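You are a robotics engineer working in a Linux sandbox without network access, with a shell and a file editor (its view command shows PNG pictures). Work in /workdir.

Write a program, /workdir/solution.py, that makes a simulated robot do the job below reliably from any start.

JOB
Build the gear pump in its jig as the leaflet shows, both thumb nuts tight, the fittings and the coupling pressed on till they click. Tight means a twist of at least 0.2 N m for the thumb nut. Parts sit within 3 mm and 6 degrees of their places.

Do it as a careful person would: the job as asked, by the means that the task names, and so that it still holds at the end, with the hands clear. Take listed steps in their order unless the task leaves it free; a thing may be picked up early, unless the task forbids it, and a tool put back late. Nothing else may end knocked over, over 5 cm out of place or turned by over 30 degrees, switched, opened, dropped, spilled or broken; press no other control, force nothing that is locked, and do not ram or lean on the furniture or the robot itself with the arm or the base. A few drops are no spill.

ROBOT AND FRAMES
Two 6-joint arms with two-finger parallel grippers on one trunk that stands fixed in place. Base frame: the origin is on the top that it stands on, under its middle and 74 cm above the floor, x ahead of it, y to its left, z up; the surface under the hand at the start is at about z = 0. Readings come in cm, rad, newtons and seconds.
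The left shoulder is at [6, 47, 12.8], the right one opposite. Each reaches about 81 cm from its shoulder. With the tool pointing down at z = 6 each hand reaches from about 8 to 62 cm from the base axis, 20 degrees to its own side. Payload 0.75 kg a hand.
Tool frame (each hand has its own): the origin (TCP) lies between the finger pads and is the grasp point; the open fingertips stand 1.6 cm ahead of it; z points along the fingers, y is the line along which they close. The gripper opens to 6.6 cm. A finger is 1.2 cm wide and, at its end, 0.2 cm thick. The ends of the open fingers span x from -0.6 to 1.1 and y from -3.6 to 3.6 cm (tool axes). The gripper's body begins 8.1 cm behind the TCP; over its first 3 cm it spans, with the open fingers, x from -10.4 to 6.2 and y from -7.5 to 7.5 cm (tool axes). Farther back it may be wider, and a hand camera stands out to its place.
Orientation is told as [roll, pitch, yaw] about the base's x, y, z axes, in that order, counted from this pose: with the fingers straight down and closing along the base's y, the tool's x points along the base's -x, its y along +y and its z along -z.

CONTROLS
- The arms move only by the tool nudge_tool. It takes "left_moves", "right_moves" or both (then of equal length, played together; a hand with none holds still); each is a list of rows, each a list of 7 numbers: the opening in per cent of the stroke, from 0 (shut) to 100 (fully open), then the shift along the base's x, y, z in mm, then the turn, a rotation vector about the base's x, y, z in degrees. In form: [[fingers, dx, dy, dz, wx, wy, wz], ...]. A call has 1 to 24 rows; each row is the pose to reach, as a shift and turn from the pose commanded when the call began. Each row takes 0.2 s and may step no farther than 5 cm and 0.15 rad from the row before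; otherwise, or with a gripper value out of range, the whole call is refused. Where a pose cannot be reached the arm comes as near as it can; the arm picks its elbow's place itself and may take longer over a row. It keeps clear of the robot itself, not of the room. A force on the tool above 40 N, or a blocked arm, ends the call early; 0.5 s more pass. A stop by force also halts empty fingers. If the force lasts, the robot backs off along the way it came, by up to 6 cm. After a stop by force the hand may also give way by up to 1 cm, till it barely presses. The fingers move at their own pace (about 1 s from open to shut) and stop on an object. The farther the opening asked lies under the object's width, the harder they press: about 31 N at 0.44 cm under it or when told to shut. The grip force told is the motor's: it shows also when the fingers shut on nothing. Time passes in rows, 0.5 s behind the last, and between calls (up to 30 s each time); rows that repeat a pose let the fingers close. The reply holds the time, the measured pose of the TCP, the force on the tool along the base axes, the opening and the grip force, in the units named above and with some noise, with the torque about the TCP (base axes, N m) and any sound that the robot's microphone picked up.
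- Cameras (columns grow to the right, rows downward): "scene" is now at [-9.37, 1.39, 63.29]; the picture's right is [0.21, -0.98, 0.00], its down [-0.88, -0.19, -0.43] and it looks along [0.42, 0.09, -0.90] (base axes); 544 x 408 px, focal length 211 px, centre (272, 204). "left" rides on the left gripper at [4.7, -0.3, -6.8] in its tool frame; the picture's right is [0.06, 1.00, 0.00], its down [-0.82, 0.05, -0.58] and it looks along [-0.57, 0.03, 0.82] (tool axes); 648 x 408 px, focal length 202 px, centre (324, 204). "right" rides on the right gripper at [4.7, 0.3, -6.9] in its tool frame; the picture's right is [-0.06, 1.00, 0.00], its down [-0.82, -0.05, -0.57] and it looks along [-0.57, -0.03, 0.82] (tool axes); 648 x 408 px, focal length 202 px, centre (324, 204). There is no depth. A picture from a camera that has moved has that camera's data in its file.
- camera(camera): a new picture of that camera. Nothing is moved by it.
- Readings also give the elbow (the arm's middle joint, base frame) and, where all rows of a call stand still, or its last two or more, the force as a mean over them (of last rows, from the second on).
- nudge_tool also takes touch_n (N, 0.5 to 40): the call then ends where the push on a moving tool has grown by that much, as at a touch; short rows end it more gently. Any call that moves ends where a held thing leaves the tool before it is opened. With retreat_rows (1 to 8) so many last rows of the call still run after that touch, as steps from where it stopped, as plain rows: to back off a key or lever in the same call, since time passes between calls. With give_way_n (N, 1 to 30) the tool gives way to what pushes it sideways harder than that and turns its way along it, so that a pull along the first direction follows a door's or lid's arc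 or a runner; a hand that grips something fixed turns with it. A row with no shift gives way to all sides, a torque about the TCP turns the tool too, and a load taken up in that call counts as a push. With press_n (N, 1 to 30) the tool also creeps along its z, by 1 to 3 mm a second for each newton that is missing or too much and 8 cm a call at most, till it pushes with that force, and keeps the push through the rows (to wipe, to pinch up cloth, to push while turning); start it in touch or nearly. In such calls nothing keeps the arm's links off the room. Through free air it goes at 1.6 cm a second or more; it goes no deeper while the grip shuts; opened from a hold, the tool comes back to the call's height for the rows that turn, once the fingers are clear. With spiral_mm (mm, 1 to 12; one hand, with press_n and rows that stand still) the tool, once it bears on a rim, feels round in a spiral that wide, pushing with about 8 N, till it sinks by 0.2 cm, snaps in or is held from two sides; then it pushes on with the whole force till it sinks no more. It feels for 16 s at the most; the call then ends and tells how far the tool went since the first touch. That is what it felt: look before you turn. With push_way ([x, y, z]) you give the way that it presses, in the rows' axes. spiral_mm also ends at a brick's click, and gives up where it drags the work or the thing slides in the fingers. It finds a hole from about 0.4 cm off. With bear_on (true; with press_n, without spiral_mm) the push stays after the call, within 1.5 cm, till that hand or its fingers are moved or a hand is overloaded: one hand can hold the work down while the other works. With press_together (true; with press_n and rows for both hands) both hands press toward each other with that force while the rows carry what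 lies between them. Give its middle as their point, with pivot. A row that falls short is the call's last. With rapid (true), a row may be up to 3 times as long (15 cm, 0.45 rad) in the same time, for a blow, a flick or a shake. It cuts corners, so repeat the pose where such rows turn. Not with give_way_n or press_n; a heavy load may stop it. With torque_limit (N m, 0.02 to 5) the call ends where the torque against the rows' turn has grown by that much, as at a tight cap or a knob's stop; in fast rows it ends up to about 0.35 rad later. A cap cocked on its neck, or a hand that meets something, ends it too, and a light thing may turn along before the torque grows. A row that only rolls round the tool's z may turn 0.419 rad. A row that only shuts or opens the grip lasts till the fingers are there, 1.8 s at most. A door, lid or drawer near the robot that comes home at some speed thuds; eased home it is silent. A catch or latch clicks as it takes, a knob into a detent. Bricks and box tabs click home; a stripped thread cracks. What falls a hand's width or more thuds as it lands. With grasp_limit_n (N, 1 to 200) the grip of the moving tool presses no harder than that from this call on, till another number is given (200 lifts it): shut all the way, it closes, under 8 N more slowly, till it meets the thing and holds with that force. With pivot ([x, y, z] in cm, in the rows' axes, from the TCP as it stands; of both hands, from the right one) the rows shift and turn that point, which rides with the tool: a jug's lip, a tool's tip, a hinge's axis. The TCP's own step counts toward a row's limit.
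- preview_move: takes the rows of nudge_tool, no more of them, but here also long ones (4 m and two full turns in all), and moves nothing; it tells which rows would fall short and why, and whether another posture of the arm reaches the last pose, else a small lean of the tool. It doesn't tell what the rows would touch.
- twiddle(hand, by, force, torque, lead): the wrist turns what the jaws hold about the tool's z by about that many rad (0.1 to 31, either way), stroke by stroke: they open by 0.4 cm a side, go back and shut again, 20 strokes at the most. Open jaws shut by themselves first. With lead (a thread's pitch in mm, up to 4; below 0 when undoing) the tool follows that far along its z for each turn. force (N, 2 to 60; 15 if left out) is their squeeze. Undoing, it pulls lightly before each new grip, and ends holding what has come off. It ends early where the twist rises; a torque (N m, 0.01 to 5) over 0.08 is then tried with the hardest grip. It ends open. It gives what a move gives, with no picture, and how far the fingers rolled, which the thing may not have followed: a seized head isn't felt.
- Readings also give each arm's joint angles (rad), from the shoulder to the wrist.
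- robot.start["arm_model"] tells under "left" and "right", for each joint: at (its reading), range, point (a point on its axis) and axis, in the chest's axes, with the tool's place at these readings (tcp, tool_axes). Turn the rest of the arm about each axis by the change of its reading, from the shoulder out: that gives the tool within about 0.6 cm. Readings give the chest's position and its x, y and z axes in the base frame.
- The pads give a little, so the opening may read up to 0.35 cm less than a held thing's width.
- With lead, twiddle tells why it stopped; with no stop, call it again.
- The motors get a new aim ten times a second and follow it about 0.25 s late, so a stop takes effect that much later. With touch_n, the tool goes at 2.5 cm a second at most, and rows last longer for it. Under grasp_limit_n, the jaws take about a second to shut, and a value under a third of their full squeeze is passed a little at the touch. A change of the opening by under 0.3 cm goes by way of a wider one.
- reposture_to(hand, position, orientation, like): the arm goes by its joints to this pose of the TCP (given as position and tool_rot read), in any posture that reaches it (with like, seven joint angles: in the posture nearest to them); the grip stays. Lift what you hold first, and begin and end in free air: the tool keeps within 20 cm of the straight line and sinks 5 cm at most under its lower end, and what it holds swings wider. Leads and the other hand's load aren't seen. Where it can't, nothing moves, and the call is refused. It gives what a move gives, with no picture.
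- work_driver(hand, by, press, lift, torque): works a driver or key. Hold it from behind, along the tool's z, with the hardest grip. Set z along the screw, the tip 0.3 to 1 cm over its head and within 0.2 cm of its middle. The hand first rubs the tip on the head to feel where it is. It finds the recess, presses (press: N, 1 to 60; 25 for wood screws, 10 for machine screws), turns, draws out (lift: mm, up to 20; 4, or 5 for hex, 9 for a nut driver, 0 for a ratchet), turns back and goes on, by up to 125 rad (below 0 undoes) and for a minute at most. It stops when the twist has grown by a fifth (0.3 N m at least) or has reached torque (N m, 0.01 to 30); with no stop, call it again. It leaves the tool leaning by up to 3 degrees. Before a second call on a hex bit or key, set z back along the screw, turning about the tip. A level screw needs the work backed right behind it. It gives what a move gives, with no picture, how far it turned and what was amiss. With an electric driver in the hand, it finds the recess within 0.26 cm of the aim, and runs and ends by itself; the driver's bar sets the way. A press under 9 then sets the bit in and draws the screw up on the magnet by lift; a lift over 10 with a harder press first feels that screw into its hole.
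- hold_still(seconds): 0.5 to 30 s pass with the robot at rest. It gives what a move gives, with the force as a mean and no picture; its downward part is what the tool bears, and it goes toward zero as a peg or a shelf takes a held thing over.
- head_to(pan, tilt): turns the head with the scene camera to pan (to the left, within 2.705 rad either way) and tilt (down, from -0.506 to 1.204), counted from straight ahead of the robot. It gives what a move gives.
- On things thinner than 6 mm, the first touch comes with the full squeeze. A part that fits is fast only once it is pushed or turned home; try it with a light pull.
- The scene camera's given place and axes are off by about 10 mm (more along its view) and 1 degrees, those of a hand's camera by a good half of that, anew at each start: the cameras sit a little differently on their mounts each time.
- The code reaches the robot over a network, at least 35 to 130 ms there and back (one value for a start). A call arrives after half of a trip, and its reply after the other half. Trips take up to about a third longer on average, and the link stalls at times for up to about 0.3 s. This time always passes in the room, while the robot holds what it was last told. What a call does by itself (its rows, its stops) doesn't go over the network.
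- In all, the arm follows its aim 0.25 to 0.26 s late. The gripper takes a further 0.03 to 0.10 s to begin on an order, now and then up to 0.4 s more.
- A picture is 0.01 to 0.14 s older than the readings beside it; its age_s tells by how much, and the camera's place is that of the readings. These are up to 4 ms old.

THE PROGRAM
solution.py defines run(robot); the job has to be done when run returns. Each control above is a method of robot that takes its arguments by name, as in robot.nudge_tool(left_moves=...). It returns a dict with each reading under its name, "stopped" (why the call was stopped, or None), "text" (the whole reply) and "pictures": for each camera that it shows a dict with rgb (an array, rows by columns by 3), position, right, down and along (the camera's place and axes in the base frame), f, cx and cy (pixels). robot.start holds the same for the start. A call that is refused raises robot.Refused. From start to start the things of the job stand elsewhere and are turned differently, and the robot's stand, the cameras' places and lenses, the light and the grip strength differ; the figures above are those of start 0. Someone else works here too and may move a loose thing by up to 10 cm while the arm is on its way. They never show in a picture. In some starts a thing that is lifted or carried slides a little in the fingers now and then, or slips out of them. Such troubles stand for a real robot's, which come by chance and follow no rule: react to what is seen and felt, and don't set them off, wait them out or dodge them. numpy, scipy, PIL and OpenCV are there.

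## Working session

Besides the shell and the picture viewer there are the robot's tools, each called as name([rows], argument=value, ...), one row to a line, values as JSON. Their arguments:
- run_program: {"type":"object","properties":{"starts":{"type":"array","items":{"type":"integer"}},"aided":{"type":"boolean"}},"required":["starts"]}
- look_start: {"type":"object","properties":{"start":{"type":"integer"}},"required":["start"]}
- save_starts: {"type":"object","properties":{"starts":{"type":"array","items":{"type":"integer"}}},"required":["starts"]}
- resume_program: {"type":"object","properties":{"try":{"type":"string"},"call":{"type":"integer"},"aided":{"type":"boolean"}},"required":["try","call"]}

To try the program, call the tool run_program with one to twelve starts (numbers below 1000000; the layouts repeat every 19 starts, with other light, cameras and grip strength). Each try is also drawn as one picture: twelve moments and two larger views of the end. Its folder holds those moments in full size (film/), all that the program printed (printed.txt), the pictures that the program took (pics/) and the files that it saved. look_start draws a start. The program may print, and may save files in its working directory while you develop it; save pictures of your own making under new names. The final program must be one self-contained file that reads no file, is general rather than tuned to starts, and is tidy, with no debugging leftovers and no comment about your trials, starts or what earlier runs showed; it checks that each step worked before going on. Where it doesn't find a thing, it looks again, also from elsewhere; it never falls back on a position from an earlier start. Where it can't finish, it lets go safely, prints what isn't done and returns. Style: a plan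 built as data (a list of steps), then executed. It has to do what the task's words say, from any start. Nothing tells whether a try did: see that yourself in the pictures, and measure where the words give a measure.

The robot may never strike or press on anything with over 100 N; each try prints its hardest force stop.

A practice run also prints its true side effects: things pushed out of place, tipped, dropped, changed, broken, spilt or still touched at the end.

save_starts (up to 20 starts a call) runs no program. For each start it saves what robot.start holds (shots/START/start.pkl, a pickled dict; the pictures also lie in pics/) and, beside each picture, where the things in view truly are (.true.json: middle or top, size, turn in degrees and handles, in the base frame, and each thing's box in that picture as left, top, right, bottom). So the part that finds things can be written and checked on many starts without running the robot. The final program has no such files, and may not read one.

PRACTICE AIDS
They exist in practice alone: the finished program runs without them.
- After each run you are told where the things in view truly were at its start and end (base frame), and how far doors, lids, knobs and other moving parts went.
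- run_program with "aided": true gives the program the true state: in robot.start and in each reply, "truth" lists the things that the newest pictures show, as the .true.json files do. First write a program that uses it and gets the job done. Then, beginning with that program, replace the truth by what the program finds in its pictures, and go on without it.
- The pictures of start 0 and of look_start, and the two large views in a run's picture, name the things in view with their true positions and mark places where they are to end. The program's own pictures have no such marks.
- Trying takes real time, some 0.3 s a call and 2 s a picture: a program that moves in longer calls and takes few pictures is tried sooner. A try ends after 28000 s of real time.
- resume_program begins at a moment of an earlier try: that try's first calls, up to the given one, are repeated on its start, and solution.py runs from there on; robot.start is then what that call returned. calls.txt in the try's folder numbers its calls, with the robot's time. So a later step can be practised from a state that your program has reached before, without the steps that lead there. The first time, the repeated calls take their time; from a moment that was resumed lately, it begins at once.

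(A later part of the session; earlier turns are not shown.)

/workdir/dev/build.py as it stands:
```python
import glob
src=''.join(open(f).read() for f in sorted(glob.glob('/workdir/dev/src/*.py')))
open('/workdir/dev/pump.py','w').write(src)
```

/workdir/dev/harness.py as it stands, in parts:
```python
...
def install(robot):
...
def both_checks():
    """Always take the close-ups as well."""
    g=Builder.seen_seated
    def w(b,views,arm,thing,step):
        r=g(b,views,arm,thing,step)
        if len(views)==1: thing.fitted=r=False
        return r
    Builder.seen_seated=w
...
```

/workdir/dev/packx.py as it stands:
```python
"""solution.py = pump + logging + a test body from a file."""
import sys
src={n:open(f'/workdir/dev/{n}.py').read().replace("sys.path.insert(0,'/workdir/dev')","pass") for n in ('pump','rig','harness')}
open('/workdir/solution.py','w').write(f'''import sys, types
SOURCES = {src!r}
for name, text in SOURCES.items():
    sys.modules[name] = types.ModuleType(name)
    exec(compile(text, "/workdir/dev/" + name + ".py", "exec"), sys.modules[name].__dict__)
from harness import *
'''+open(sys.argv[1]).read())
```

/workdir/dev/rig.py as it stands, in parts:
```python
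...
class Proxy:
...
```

```bash
cd /workdir; cat > tmp/testB.py <<'E'
def run(robot):
    robot=rig.Proxy(robot); install(robot); both_checks()
    del pump.PLAN[8:]
    pump.run(robot)
E
./py dev/packx.py tmp/testB.py; cat dev/src/f_finding.py
```

```text
# ---------------------------------------------------------------- finding things

CELL = 0.25
CELLS = lattice(np.arange(-8, 72, CELL), np.arange(-56, 56, CELL), [0]).reshape(320, 448, 3)
ROUGH = spread((0.6, 0.6, 0.15), (0.004, 0.004, 0.07))     # how well a chart tells a pose
LIKELY = 0.7                                                # the merit from which a thing counts as found
JITTER = spread(0.04, 0.002)                                # what one move adds to the doubt of a pose
NOTHING = Fit(pose(), ROUGH, ROUGH, 0, 0)
FAMILY = {"steel": 1, "white": 1, "red": 2, "orange": 2, "bronze": 2, "brass": 2, "warm": 2, "blue": 4, "black": 8, "mat": 16}
EVERY_FAMILY = 31


class Chart:
    """Several views of the bench laid over each other, with what is known blanked out."""

    def __init__(self, views, furniture):
        self.views = views
        self.blanked = [view.covered(view.blockers + furniture, 4) * np.uint8(EVERY_FAMILY) for view in views]

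    def blank(self, kind, T):
        """Where this thing shows, the pictures tell nothing more of its families of paints."""
        families = EVERY_FAMILY if kind is LEAFLET else sum({FAMILY["steel"]} | {FAMILY[paint] for paint, _, _ in kind.marks})
        for view, blanked in zip(self.views, self.blanked):
            margin = 1 + int(0.5 * view.focal / norm(origin(T) - origin(view.camera)))
            blanked[view.covered([(kind.shape, T)], min(margin, 8))] |= families

    def layer(self, paint, z, slack):
        """How much of a paint shows at each cell of that height, or within slack cells of it."""
        total, weights = 0.0, 0.04
        for view, blanked in zip(self.views, self.blanked):
            back, clear = inv(view.camera), (blanked & FAMILY[paint]) == 0
            plane = np.c_[back[:3, 1] * CELL, back[:3, 0] * CELL, carry(back, CELLS[0, :1] + z * Z)[0]]
            warp = np.array([[view.focal, 0, view.centre[0]], [0, view.focal, view.centre[1]], [0, 0, 1]]) @ plane
            weight, values = (cv2.warpPerspective(np.float32(image), warp, CELLS.shape[1::-1], flags=cv2.INTER_LINEAR | cv2.WARP_INVERSE_MAP)
                              for image in (clear, view.paints[paint] * clear))
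            sight = origin(view.camera) - z * Z - CELLS[::4, ::4]
            sharpness = (sight @ view.camera[:3, 2] < -1) * np.clip(sight[..., 2] * 600 / norm(sight) ** 3, 0, 1)
            weight *= cv2.resize(sharpness, CELLS.shape[1::-1])
            total, weights = total + weight * cv2.dilate(values, np.ones((2 * slack + 1,) * 2)), weights + weight
        return total / weights / 255

    def spots(self, kind, allowed, count=4):
        """The few poses on the allowed cells at which the paints tell best of a standing thing of this kind."""
        slight, stride, edge = kind.shape.corners[:, 0].max() < 0.7, 1 if kind.turns > 2 else 2, 100
        layers = [np.pad(self.layer(paint, spots[0, 2], int(slight and weight > 0)), edge) for paint, spots, weight in kind.marks]
        angles = [0.0] if kind.turns > 2 else np.radians(np.arange(0, 360 / kind.turns, 4))
        cells, allowed = CELLS[::stride, ::stride], allowed[::stride, ::stride]
        scores = np.zeros((len(angles), *allowed.shape), np.float32)
        for angle, sheet in zip(angles, scores):
            for layer, (_, spots, weight) in zip(layers, kind.marks):
                for row, column in np.rint(carry(about(Z, angle), spots)[:, :2] / CELL).astype(int) + edge:
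                    sheet += weight / len(spots) * layer[row:row + CELLS.shape[0]:stride, column:column + CELLS.shape[1]:stride]
        best = (cv2.blur(scores[0], (3, 3)) if slight else scores.max(0)) * allowed
        least, poses = max(0.5 * best.max(), 0.15), []
        while len(poses) < count and best.max() > least:
            row, column = np.unravel_index(np.argmax(best), best.shape)
            poses.append(pose(cells[row, column], angles[np.argmax(scores[:, row, column])] * Z))
            best *= norm(cells - cells[row, column]) > max(kind.radius, 2.5)
        return poses


def cells_of(shape, T, margin, z):
    """The cells that lie within margin of a shape at that height."""
    cells = norm(CELLS - origin(T) * [1, 1, 0]) < norm(shape.corners).max() + 1
    cells[cells] = shape.distance(carry(inv(T), CELLS[cells] + z * Z)) < margin
    return cells


def best_views(views, kind, T, others):
    """The few views that show a thing at this pose largest and most whole."""
    points = carry(T, kind.shape.corners[::1 + len(kind.shape.corners) // 24])
    return sorted(views, key=lambda view: view.sees(points, others).mean() ** 2 / norm(origin(T) - origin(view.camera)))[-4:]


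def height_at(relief, points):
    row, column = np.moveaxis(np.rint((points - CELLS[0, 0])[..., :2] / CELL).astype(int), -1, 0)
    return relief[row.clip(0, len(relief) - 1), column.clip(0, len(relief[0]) - 1)]


class Finder(Bench):

    def overview(self, pan=0.0):
        """A picture from the head, with both arms out of the way."""
        for arm in self.arms:
            self.park(arm)
        self.robot.head_to(pan=pan, tilt=1.1)
        picture = self.robot.camera(camera="scene")["pictures"]["scene"]
        return View(picture, camera_pose(picture))

    def floor(self):
        """The cells on which a loose thing may stand."""
        free = (CELLS[..., 0] > -6) & (CELLS[..., 0] < 62) & (np.abs(CELLS[..., 1]) < 50)
        for shape, T in self.furniture + [(thing.kind.shape, thing.pose) for thing in self.things if thing.kind.height > 10]:
            free &= ~cells_of(shape, T, -0.3, 1.0)
        return free & ~cells_of(JIG, self.jig, 0, 2.0)

    def rough_out(self, scene):
        """Find the jig and the leaflet in the head's picture."""
        poses = Chart([scene], self.furniture).spots(STAND, self.floor() & (np.abs(CELLS[..., 1]) < 30), 1)
        if not poses:
            raise Trouble("the jig is not to be seen")
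        self.jig = poses[0] @ about(Z, wrapped(heading(poses[0]), np.pi) - heading(poses[0]))
        self.take_stock([scene], [LEAFLET])

    def true_up(self, scene):
        """Correct the head camera's pose by the jig, whose place the hands have measured."""
        covariance = spread(1.0, 0.015)
        start = climb(contrast(scene, JIG, self.jig, 2), self.jig, covariance, count=1000)
        found = fit([scene], JIG, self.jig, covariance, start, (3, 2, 1.5))
        if found.support > 0.5:
            scene.camera = self.jig @ inv(found.pose) @ scene.camera
        return scene

    def chart(self, views):
        """A chart of these views without the things that are known."""
        chart = Chart(views, self.furniture)
        for kind, T in [(STAND, self.jig)] + [(thing.kind, thing.pose) for thing in self.things]:
            chart.blank(kind, T)
        return chart

    def homes(self, kind):
        """The empty places on the holders that things of this kind are kept on."""
        holder, places = HOLDERS.get(kind, (None, []))
        poses = [thing.pose @ pose(place) for thing in self.things if thing.kind is holder for place in places]
        return [T for T in poses if all(norm(origin(T) - origin(thing.pose)) > 1 for thing in self.things)]

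    def guesses(self, kind, T):
        """The poses that a standing thing may have that is roughly at T."""
        poses = [T @ about(Z, angle) for angle in {1: (0, np.pi), 2: (0, np.pi / 2), 12: TOOTH * np.arange(3) / 3}.get(kind.turns, [0])]
        if JIG.distance(origin(inv(self.jig) @ T) + 0.4 * Z) < 0.8 and T[2, 3] < 0.3:
            poses += [pose(PLATE_TOP * Z) @ each for each in poses]
        return poses

    def standing(self, chart, kind):
        """The best fit of a thing of this kind that stands upright on the chart."""
        tall, others, fits = kind.height > 10, self.obstacles(), [NOTHING]
        doubt = spread((1.5, 1.5, 0.05), (0.004, 0.004, 0.07)) if tall else ROUGH
        for T in self.homes(kind) or chart.spots(kind, CELLS[..., 0] > self.jig[0, 3] if tall else self.floor()):
            views = best_views(chart.views, kind, T, others)
            fits += [recognise(views, kind, guess, doubt, others) for guess in self.guesses(kind, T)]
        waist = kind.shape.corners * [0.7, 0.7, 0] + kind.middle
        return best_of(found for found in fits if found is NOTHING or clearance(found.pose, waist, [(JIG, self.jig)]) > -0.1)

    def take_stock(self, views, kinds):
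        """Find a standing thing for each of these kinds. Returns the kinds for which the views show none."""
        chart, missing = self.chart(views), []
        for kind in kinds:
            found = self.standing(chart, kind)
            if found.merit > LIKELY * (0.6 if kind.turns == 12 else 1):
                self.things.append(Thing(kind, found.pose, ROUGH))
                chart.blank(kind, found.pose)
            else:
                missing.append(kind)
        return missing

    def survey(self):
        """Get to know the bench; if that goes amiss, begin anew with the head turned."""
        for pan in (0.0, 0.2, -0.2, 0.1):
            try:
                return self.explore(self.overview(pan))
            except (Trouble, self.robot.Refused) as error:
                print(f"Looking over the bench: {error}.")
        raise Missing("the bench could not be made out")

    def explore(self, scene):
        """Calibrate both arms and find what stands on the bench."""
        self.things, self.sightings, views = [], [], []
        self.rough_out(scene)
        for arm in self.arms:
            views += [(arm, view) for view in self.calibrate(arm)]
        views = self.sweep(self.floor(), [arm.place(view) for arm, view in views], 12)
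        self.things = []
        for kind in self.take_stock(views + [self.true_up(scene)], STOCK):
            if kind.width:
                with suppress(Missing):
                    self.search(kind)

    def measure(self, view, thing):
        """Refine a standing thing's pose by this view."""
        rough, others = thing.doubt is ROUGH, self.obstacles(thing)
        found = best_of(recognise([view], thing.kind, T, thing.doubt + JITTER, others) for T in (self.guesses(thing.kind, thing.pose) if rough else [thing.pose]))
        shift = norm(gap(thing.pose, found.pose)[:2])
        if found.merit < (0.75 if rough else 0.45) or (shift > 0.8 and not rough):
            raise Lost(thing)
        thing.pose, thing.doubt = found.pose, found.covariance

    def sweep(self, cells, views, looks):
        """Add pictures from the hands to the views till these cells are well seen."""
        spots = CELLS[::12, ::12][cells[::12, ::12]]

        def sharpness(cameras, lens):
            local = carry(inv(cameras), spots)
            heights = origin(cameras)[..., 2:]
            seen = lens.read(~lens.covered(lens.blockers, 4), lens.project(carry(lens.camera, local))) * (local[..., 2] > 1)
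            return seen * np.minimum(heights * 800 / norm(local) ** 3, 1)

        options = []
        for arm in self.arms:
            joints = self.vantages(arm, self.random.choice(spots, 500) + self.random.uniform((-12, -12, 15), (12, 12, 24), (500, 3)))
            options.append((joints, sharpness(arm.tool_at(joints) @ arm.mount, arm.field())))
        seen, chosen = sum((sharpness(view.camera, view) for view in views), np.zeros(len(spots))), []
        for _ in range(looks):
            gains = [(np.exp(-seen) * (1 - np.exp(-gain))).sum(-1) for _, gain in options]
            side = np.argmax([gain.max(initial=0) for gain in gains])
            if len(gains[side]):
                joints, gain = options[side]
                chosen.append((side, joints[np.argmax(gains[side])]))
                seen = seen + gain[np.argmax(gains[side])]
        return views + [self.look_from(self.arms[side], joints) for side, joints in sorted(chosen, key=lambda pair: (pair[0], pair[1][5]))]

    # ------------------------------------------------------------ things gone astray

    def close_ups(self, place, size, height):
        """Three pictures of a place from near by but above that height, from sides as unlike as can be had."""
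        places = place * [1, 1, 0] + self.random.uniform((-14, -14, max(height + 4, 8)), (14, 14, 20), (3000, 3))
        marks, options = circle(size, place[2] + 0.5, place, 8), []
        for arm in self.arms:
            joints = self.vantages(arm, places, marks, 3.0)
            eyes = origin(arm.tool_at(joints) @ arm.mount)
            hidden = ~unhidden(eyes, place + Z, self.obstacles())
            sights, chosen = unit(eyes - place), []
            merit = sights[:, 2] - 0.05 * norm(eyes - place) - hidden
            for _ in range(min(3, len(joints))):
                unlike = np.min([norm(sights - sights[index]) for index in chosen] + [np.full(len(joints), 0.9)], 0)
                chosen.append(np.argmax(merit + 1.5 * unlike))
            options.append(((merit[chosen] + 3).sum(), arm, joints[chosen]))
        _, arm, chosen = max(options, key=lambda option: option[0])
        return [self.look_from(arm, joints) for joints in sorted(chosen, key=lambda joints: joints[5])]

    def relief(self):
        """For each cell, the top of what is known to stand on it."""
        heights = np.zeros(CELLS.shape[:2])
        for shape, T in self.obstacles()[len(self.furniture):]:
            near = norm(CELLS - origin(T) * [1, 1, 0]) < norm(shape.corners).max()
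            for solid in shape.solids:
                over = solid.hides(carry(inv(T), CELLS[near] - Z), origin(inv(T) @ pose(origin(T) + 1000 * Z)), 0)
                heights[near] = np.maximum(heights[near], over * carry(T, solid.corners)[:, 2].max())
        return heights

    def inspect(self, kind, place, span, likely):
        """The best fit of a thing of this kind within span of a place, however it lies, or in one of the likely poses."""
        relief, others, corners = self.relief(), self.obstacles(), kind.shape.corners
        skin = np.r_[corners, corners * [1, 1, 0] + kind.middle, corners * [0.5, 0.5, 1]]
        views = self.close_ups(place * [1, 1, 0] + Z * height_at(relief, place), min(span / 2 + kind.radius, 5), kind.height)
        if not views:
            return NOTHING
        views = [view.overlook(others) for view in views]
        spots, guesses = place * [1, 1, 0] + lattice(*[np.arange(-span, span + 0.1, 0.25)] * 2, [0]), []
        for T in kind.attitudes():
            points = carry(T, skin)
            lifts = (height_at(relief, spots[:, None] + points) - points[:, 2]).max(1)
            raised = lifts > 0.1 - points[:, 2].min()
            poses = pose(np.r_[spots - points[:, 2].min() * Z, spots[raised] + np.outer(lifts[raised], Z)]) @ T
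            scores = joint_likeness(views, kind, pose(place * [1, 1, 0] + np.median(lifts) * Z) @ T, 2.0)(poses)
            scores -= 0.5 * np.maximum(-clearance(poses, skin[::7], others, 0.1) - 0.4, 0)
            guesses.append((scores.max(), poses[np.argmax(scores)]))
        likely = [T for T in [*likely, *self.homes(kind)] if norm((origin(T) - place)[:2]) < span + 2]
        fits = []
        for T in [T for _, T in sorted(guesses, key=lambda guess: -guess[0])[:6]] + likely:
            rough = recognise(views, kind, T, pivoted(spread(0.25, 0.15), T, kind.middle), others).pose
            fits += [recognise(views, kind, each, pivoted(spread(0.08, 0.05), each, kind.middle), others)
                     for each in ([rough] if kind.flips or kind.turns < 12 else [rough, rough @ kind.flip])]
        for found in fits:
            middle = carry(found.pose, kind.middle[None])[0]
            if all(norm((middle - origin(T))[:2]) > 1 for T in likely):
                depth = -min(clearance(found.pose, skin, others), carry(found.pose, skin)[:, 2].min())
                found.merit -= 1.5 * max(depth - 0.2, 0)
            found.merit -= 0.1 * sum(other is kind and norm(middle - spot) < 1.5 for other, spot in self.letdowns)
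        return max(fits, key=lambda found: found.merit + 0.1 * np.log1p(found.support * found.count))

    def recount(self, views, cells):
        """Find anew the loose things that stand on these cells; one that is not found keeps its place."""
        for thing in sorted(self.things, key=lambda thing: STOCK.index(thing.kind)):
            if not thing.fitted and tilt(thing.pose) < 0.1 and height_at(cells, origin(thing.pose)):
                self.things.remove(thing)
                if self.take_stock(views, [thing.kind]):
                    self.things.append(thing)

    def leads(self, kind, last):
        """Places worth a close look for a thing of this kind, each with the span to search, from near its last place to all over."""
        floor = self.floor()
        rounds = [(floor, 16)] * 2
        if last is not None:
            rounds.insert(0, (floor & (norm((CELLS - last)[..., :2]) < 15), 6))
            yield last, 3.0
        for cells, looks in rounds:
            views = self.sweep(cells, [], looks) + ([self.true_up(self.overview())] if cells is floor else [])
            self.recount(views, cells)
            chart = self.chart(views)
            found = self.standing(chart, kind)
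            places = [origin(T) for T in [found.pose] * int(found.merit > 0.5) + chart.spots(kind.blot(), cells, 3)]
            yield from ((place, 2.0) for index, place in enumerate(places) if not index or norm((place - places[0])[:2]) > 1.5)
            yield from ((place, 5.0) for place in carry(self.jig, lattice([0], (0, -7, 7), [0]))
                        if cells is floor or norm((place - last)[:2]) < 15)

    def search(self, kind, last=None, likely=()):
        """Find a thing of this kind that is not among the known ones."""
        found = NOTHING
        for count, (place, span) in enumerate(self.leads(kind, last)):
            found = best_of([found, self.inspect(kind, place, span, likely)])
            if found.merit > 0.95 - 0.025 * count:
                break
        if found.merit < 0.6:
            raise Missing(f"the {kind.name} is nowhere to be seen")
        T = found.pose @ kind.flip if kind.flips and tilt(found.pose) > np.pi / 2 else found.pose
        self.things.append(Thing(kind, T, found.covariance + JITTER))
        return self.things[-1]
```

run_program(starts=[102,107,105,109], aided=true)

```text
start 102: the program ran to its end; ended at 858 s after 527 calls; force stops 0; side effects: none; picture: runs/047_start102/film.png
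truly, at the start (base frame, cm): idler axle middle [33.4, 6.9, 1.9], turned -158.0 degrees; drive gear middle [17.9, 29.4, 3.1], turned -101.0 degrees; idler gear middle [1.0, 9.5, 0.7], turned -3.0 degrees; gear housing middle [25.6, 20.6, 0.8], turned -96.0 degrees; pump cover middle [36.4, 16.8, 0.6], turned -120.0 degrees; flanged bush middle [38.2, 1.3, 1.0], turned 98.0 degrees; small washer middle [11.4, -12.6, 1.4], turned -61.0 degrees; small washer middle [13.9, -17.1, 1.4], turned -61.0 degrees; inlet fitting middle [38.2, -24.4, 1.6], turned -168.0 degrees; outlet fitting middle [31.6, -21.4, 1.6], turned 81.0 degrees; thumb nut middle [19.2, -39.2, 1.2], turned -169.0 degrees; thumb nut middle [39.0, -13.3, 1.2], turned 30.0 degrees; drive coupling middle [21.9, -21.8, 1.5], turned -61.0 degrees; pump base middle [26.5, -6.0, 3.8], turned -90.0 degrees; pump leaflet middle [54.5, -5.9, 13.3], turned -87.0 degrees; ribbed rest middle [12.7, -14.9, 0.6], turned -61.0 degrees
truly, at the end (base frame, cm): dowel middle [28.1, -9.9, 3.6], turned 34.0 degrees; dowel middle [28.1, -2.1, 3.6], turned -56.0 degrees; idler axle middle [26.5, -7.5, 3.7], turned -171.0 degrees; drive gear middle [26.5, -4.5, 5.0], turned -178.0 degrees; gear housing middle [26.5, -6.0, 3.8], turned -90.0 degrees; pump cover middle [26.5, -6.0, 5.1], turned -90.0 degrees; flanged bush middle [38.2, 1.3, 1.0], turned 98.0 degrees; small washer middle [26.6, -0.6, 5.9], turned -28.0 degrees; small washer middle [13.9, -17.2, 1.4], turned -61.0 degrees; inlet fitting middle [38.2, -24.4, 1.6], turned -168.0 degrees; outlet fitting middle [31.6, -21.4, 1.6], turned 81.0 degrees; thumb nut middle [19.2, -39.2, 1.2], turned -169.0 degrees; thumb nut middle [39.0, -13.3, 1.2], turned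 30.0 degrees; drive coupling middle [21.9, -21.8, 1.5], turned -61.0 degrees; pump carton middle [55.5, -51.0, 5.5], turned -95.0 degrees; fitting block middle [16.0, -28.5, 0.9], turned -90.0 degrees
Fitting the drive gear: the drive gear is not where it was.
Fitting the drive gear: the drive gear is not held as it should be.
Fitting the drive gear: the drive gear was put down without being made out.
The pump is built.

start 107: the program ran to its end; ended at 664 s after 424 calls; force stops 0; side effects: none; picture: runs/047_start107/film.png
truly, at the start (base frame, cm): dowel middle [26.0, 25.1, 2.3], turned -90.0 degrees; dowel middle [26.0, 21.1, 2.3], turned -90.0 degrees; idler axle middle [24.5, -5.7, 1.9], turned -148.0 degrees; drive gear middle [31.8, 16.6, 3.1], turned 153.0 degrees; idler gear middle [49.1, -4.7, 0.7], turned 47.0 degrees; gear housing middle [11.8, 10.0, 0.8], turned 29.0 degrees; pump cover middle [39.3, 21.7, 0.6], turned -87.0 degrees; flanged bush middle [36.1, 7.5, 1.0], turned 15.0 degrees; small washer middle [27.2, -12.5, 1.4], turned -91.0 degrees; small washer middle [27.1, -17.7, 1.4], turned -91.0 degrees; inlet fitting middle [16.6, -15.8, 1.6], turned -93.0 degrees; outlet fitting middle [25.1, 3.0, 1.6], turned -18.0 degrees; thumb nut middle [47.7, -25.4, 1.2], turned 54.0 degrees; thumb nut middle [42.9, -15.6, 1.2], turned -132.0 degrees; drive coupling middle [33.9, -31.2, 1.5], turned 161.0 degrees; pump base middle [36.5, -6.0, 3.8], turned -90.0 degrees
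truly, at the end (base frame, cm): dowel middle [38.1, -9.9, 3.6], turned 122.0 degrees; dowel middle [38.1, -2.1, 3.6], turned -90.0 degrees; idler axle middle [36.5, -7.5, 3.7], turned -162.0 degrees; drive gear middle [36.6, -4.4, 5.0], turned 150.0 degrees; gear housing middle [36.5, -6.0, 3.8], turned -90.0 degrees; pump cover middle [36.5, -6.1, 5.1], turned -90.0 degrees; flanged bush middle [36.1, 7.5, 1.0], turned 15.0 degrees; small washer middle [36.6, -0.5, 5.9], turned 114.0 degrees; small washer middle [27.0, -17.8, 1.4], turned -91.0 degrees; inlet fitting middle [16.6, -15.8, 1.6], turned -93.0 degrees; outlet fitting middle [25.1, 3.0, 1.6], turned -18.0 degrees; thumb nut middle [47.7, -25.4, 1.2], turned 54.0 degrees; thumb nut middle [43.4, -22.7, 1.2], turned -147.0 degrees; drive coupling middle [33.9, -31.2, 1.5], turned 161.0 degrees; fitting block middle [26.0, -28.5, 0.9], turned -90.0 degrees; shaft block middle [25.8, 18.7, 0.9], turned -89.0 degrees
The pump is built.

start 105: the program ran to its end; ended at 767 s after 452 calls; force stops 0; side effects: none; picture: runs/047_start105/film.png
truly, at the start (base frame, cm): dowel middle [16.1, 26.2, 2.3], turned -96.0 degrees; idler axle middle [16.6, 5.3, 1.9], turned -93.0 degrees; drive gear middle [39.9, -4.6, 3.1], turned 125.0 degrees; idler gear middle [8.5, 1.9, 0.7], turned 117.0 degrees; gear housing middle [25.3, 15.1, 0.8], turned 87.0 degrees; pump cover middle [36.8, 14.4, 0.6], turned 92.0 degrees; flanged bush middle [28.9, -25.5, 1.0], turned -28.0 degrees; small washer middle [14.7, -6.3, 1.4], turned -96.0 degrees; small washer middle [14.2, -11.5, 1.4], turned -96.0 degrees; inlet fitting middle [23.5, 4.1, 2.4], turned -33.0 degrees; outlet fitting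 middle [32.3, -9.3, 1.6], turned -90.0 degrees; thumb nut middle [8.1, -26.6, 1.2], turned -158.0 degrees; thumb nut middle [0.8, -32.4, 1.2], turned 57.0 degrees; drive coupling middle [23.0, -32.6, 1.5], turned 157.0 degrees; pump base middle [26.5, -6.0, 3.8], turned -90.0 degrees; ribbed rest middle [14.5, -8.9, 0.6], turned -96.0 degrees
truly, at the end (base frame, cm): dowel middle [28.1, -10.0, 3.6], turned 1.0 degrees; dowel middle [28.1, -2.2, 3.6], turned -74.0 degrees; idler axle middle [26.6, -7.6, 3.7], turned -108.0 degrees; drive gear middle [26.6, -4.5, 5.0], turned 150.0 degrees; gear housing middle [26.5, -6.1, 3.8], turned -90.0 degrees; pump cover middle [26.5, -6.1, 5.1], turned -90.0 degrees; flanged bush middle [28.9, -25.5, 1.0], turned -28.0 degrees; small washer middle [26.6, -0.6, 5.9], turned -152.0 degrees; small washer middle [14.2, -11.5, 1.4], turned -96.0 degrees; inlet fitting middle [23.5, 4.1, 2.4], turned -33.0 degrees; outlet fitting middle [32.3, -9.3, 1.6], turned -90.0 degrees; thumb nut middle [8.1, -26.6, 1.2], turned -158.0 degrees; thumb nut middle [0.8, -32.4, 1.2], turned 57.0 degrees; drive coupling middle [23.0, -32.6, 1.5], turned 157.0 degrees; pump carton middle [55.5, -51.0, 5.5], turned -95.0 degrees; fitting block middle [16.0, -28.5, 0.9], turned -90.0 degrees
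Fitting the housing: the housing is not where it was.
The pump is built.

start 109: the program ran to its end; ended at 777 s after 545 calls; force stops 0; side effects: none; picture: runs/047_start109/film.png
truly, at the start (base frame, cm): drive gear middle [32.4, 6.4, 3.1], turned -1.0 degrees; idler gear middle [18.0, -1.5, 0.7], turned 139.0 degrees; gear housing middle [25.5, 20.1, 0.8], turned -102.0 degrees; pump cover middle [38.2, 21.8, 0.6], turned 101.0 degrees; flanged bush middle [38.2, -31.7, 1.0], turned -140.0 degrees; small washer middle [15.0, -7.4, 1.4], turned -90.0 degrees; inlet fitting middle [37.7, -22.7, 1.6], turned 141.0 degrees; thumb nut middle [15.5, -17.8, 1.2], turned 91.0 degrees; thumb nut middle [8.2, -33.6, 1.2], turned -124.0 degrees; drive coupling middle [29.3, -24.2, 1.5], turned -146.0 degrees; pump base middle [26.5, -6.0, 3.8], turned -90.0 degrees; pump leaflet middle [53.9, -9.4, 13.3], turned -95.0 degrees; shaft block middle [13.0, 12.6, 0.9], turned -109.0 degrees; ribbed rest middle [15.0, -10.0, 0.6], turned -90.0 degrees; fitting block middle [16.0, -28.5, 0.9], turned -90.0 degrees
truly, at the end (base frame, cm): dowel middle [28.1, -2.1, 3.6], turned -79.0 degrees; drive gear middle [26.5, -4.5, 5.0], turned -88.0 degrees; gear housing middle [26.5, -6.1, 3.8], turned -90.0 degrees; pump cover middle [26.5, -6.1, 5.1], turned -90.0 degrees; flanged bush middle [38.2, -31.7, 1.0], turned -140.0 degrees; small washer middle [26.5, -0.6, 5.9], turned -1.0 degrees; small washer middle [15.0, -12.2, 1.4], turned -90.0 degrees; inlet fitting middle [37.7, -22.7, 1.6], turned 141.0 degrees; outlet fitting middle [-2.1, -12.1, 1.6], turned 27.0 degrees; thumb nut middle [15.5, -17.8, 1.2], turned 91.0 degrees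; thumb nut middle [8.2, -33.6, 1.2], turned -124.0 degrees; drive coupling middle [29.3, -24.2, 1.5], turned -146.0 degrees; pump carton middle [55.5, -51.0, 5.5], turned -95.0 degrees; fitting block middle [16.0, -28.5, 0.9], turned -90.0 degrees
Fitting the washer: the washer does not go in.
The pump is built.
```

```bash
cd /workdir; for s in 102 107 105 109; do echo == $s; grep -E "SEATED|TROUBLE" runs/047_start$s/dbg.txt | cut -c1-120; done
```

```text
== 102
  SEATED idler axle True 1 views 1.13+0.75 1.12+0.78
  SEATED idler axle True 3 views 1.05+0.76 1.05+0.76
  SEATED dowel True 1 views 1.20+0.83 1.19+0.88
  SEATED dowel True 3 views 1.33+0.93 1.33+0.93
  SEATED dowel True 1 views 1.41+0.95 1.43+0.98
  SEATED dowel True 3 views 1.26+0.86 1.26+0.86
TROUBLE c193 the drive gear is not where it was
TROUBLE c266 the drive gear is not held as it should be
TROUBLE c289 the drive gear was put down without being made out
  SEATED drive gear True 1 views 0.82+0.75 0.83+0.75
  SEATED drive gear True 3 views 0.95+0.73 0.95+0.73
  SEATED idler gear True 1 views 1.03+0.63 1.02+0.66
  SEATED idler gear True 3 views 0.87+0.57 0.87+0.57
  SEATED housing True 1 views 1.33+0.72 1.32+0.78
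  SEATED housing True 3 views 1.35+0.83 1.35+0.83
  SEATED cover True 1 views 1.42+0.78 1.43+0.78
  SEATED cover True 3 views 1.46+0.89 1.46+0.89
  SEATED washer True 1 views 0.96+0.89 0.94+0.93
  SEATED washer True 3 views 1.09+0.83 1.09+0.83
== 107
  SEATED idler axle True 3 views 1.11+0.84 1.11+0.84
  SEATED dowel True 1 views 1.21+0.88 1.23+0.88
  SEATED dowel True 3 views 1.16+0.69 1.16+0.69
  SEATED dowel True 1 views 1.25+0.90 1.25+0.95
  SEATED dowel True 3 views 1.27+0.90 1.27+0.90
  SEATED drive gear True 1 views 0.94+0.90 0.94+0.90
  SEATED drive gear True 3 views 0.87+0.76 0.87+0.76
  SEATED idler gear True 1 views 1.10+0.86 1.11+0.87
  SEATED idler gear True 3 views 0.89+0.54 0.89+0.54
  SEATED housing True 1 views 1.41+0.85 1.41+0.82
  SEATED housing True 3 views 1.38+0.88 1.38+0.88
  SEATED cover True 1 views 1.57+0.88 1.57+0.87
  SEATED cover True 3 views 1.44+0.90 1.44+0.90
  SEATED washer True 1 views 1.15+0.93 1.14+0.92
  SEATED washer True 3 views 1.04+0.86 1.04+0.86
== 105
  SEATED idler axle True 1 views 0.86+0.63 0.82+0.68
  SEATED idler axle True 3 views 1.02+0.65 1.02+0.65
  SEATED dowel True 1 views 1.20+0.82 1.22+0.86
  SEATED dowel True 3 views 1.29+0.80 1.29+0.80
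  SEATED dowel True 1 views 1.22+0.91 1.20+0.96
  SEATED dowel True 3 views 1.31+0.85 1.31+0.85
  SEATED drive gear True 1 views 0.66+0.73 0.68+0.74
  SEATED drive gear True 3 views 0.96+0.77 0.96+0.77
  SEATED idler gear True 1 views 0.87+0.37 0.85+0.47
  SEATED idler gear True 3 views 0.92+0.59 0.92+0.59
TROUBLE c282 the housing is not where it was
  SEATED housing True 1 views 1.34+0.75 1.36+0.73
  SEATED housing True 3 views 1.36+0.80 1.36+0.80
  SEATED cover True 1 views 1.44+0.78 1.42+0.84
  SEATED cover True 3 views 1.45+0.92 1.45+0.92
  SEATED washer True 1 views 1.07+0.91 1.10+0.87
  SEATED washer True 3 views 1.10+0.81 1.10+0.81
== 109
  SEATED idler axle True 1 views 1.10+0.75 1.07+0.80
  SEATED idler axle True 3 views 1.03+0.64 1.03+0.64
  SEATED dowel True 1 views 1.25+0.81 1.21+0.83
  SEATED dowel True 3 views 1.31+0.73 1.31+0.73
  SEATED dowel True 1 views 1.42+0.93 1.37+0.94
  SEATED dowel True 3 views 1.42+0.88 1.42+0.88
  SEATED drive gear True 1 views 0.91+0.75 0.91+0.75
  SEATED drive gear True 3 views 0.88+0.60 0.88+0.60
  SEATED idler gear True 1 views 1.08+0.72 1.09+0.74
  SEATED idler gear True 3 views 0.91+0.67 0.91+0.67
  SEATED housing True 1 views 1.45+0.75 1.45+0.76
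  SEATED housing True 3 views 1.39+0.80 1.39+0.80
  SEATED cover True 1 views 1.46+0.80 1.46+0.81
  SEATED cover True 3 views 1.38+0.92 1.38+0.92
TROUBLE c482 the washer does not go in
  SEATED washer True 1 views 1.10+0.94 1.08+0.96
  SEATED washer True 3 views 1.16+0.77 1.16+0.77
```

```bash
cd /workdir; ./py dev/build.py; cp dev/pump.py solution.py; rm -rf tmp/src_048; cp -r dev/src tmp/src_048; wc solution.py; head -40 solution.py; grep -n "open(\|pickle\|truth" solution.py
```

```text
  2024  12942 106376 solution.py
"""Build the gear pump in its jig.

Lengths are in cm and angles in rad; a pose is a 4x4 matrix. The job is the list PLAN at the
end of this file. Both arms are first calibrated by looking at their own fingers and at the jig;
each part is then found, picked, measured in the hand, fitted and checked with the hand camera.
"""
from contextlib import suppress
from dataclasses import dataclass, replace
from functools import cached_property, lru_cache

import cv2
import numpy as np
from scipy.spatial import ConvexHull
from scipy.spatial.transform import Rotation

X, Y, Z = np.eye(3)
DOWN = np.diag([-1.0, 1.0, -1.0, 1.0])


class Trouble(Exception):
    """Something did not go as it should."""


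class Lost(Trouble):
    """A thing is not where it was thought to be."""

    def __init__(self, thing, how="is not where it was"):
        super().__init__(f"the {thing.kind.name} {how}")
        self.thing = thing


class Missing(Exception):
    """The job cannot be finished."""


# ---------------------------------------------------------------- poses

def pose(shift=(0, 0, 0), turn=(0, 0, 0)):
    shift, turn = np.broadcast_arrays(np.asarray(shift, float), np.asarray(turn, float))
    T = np.zeros(shift.shape[:-1] + (4, 4))
```

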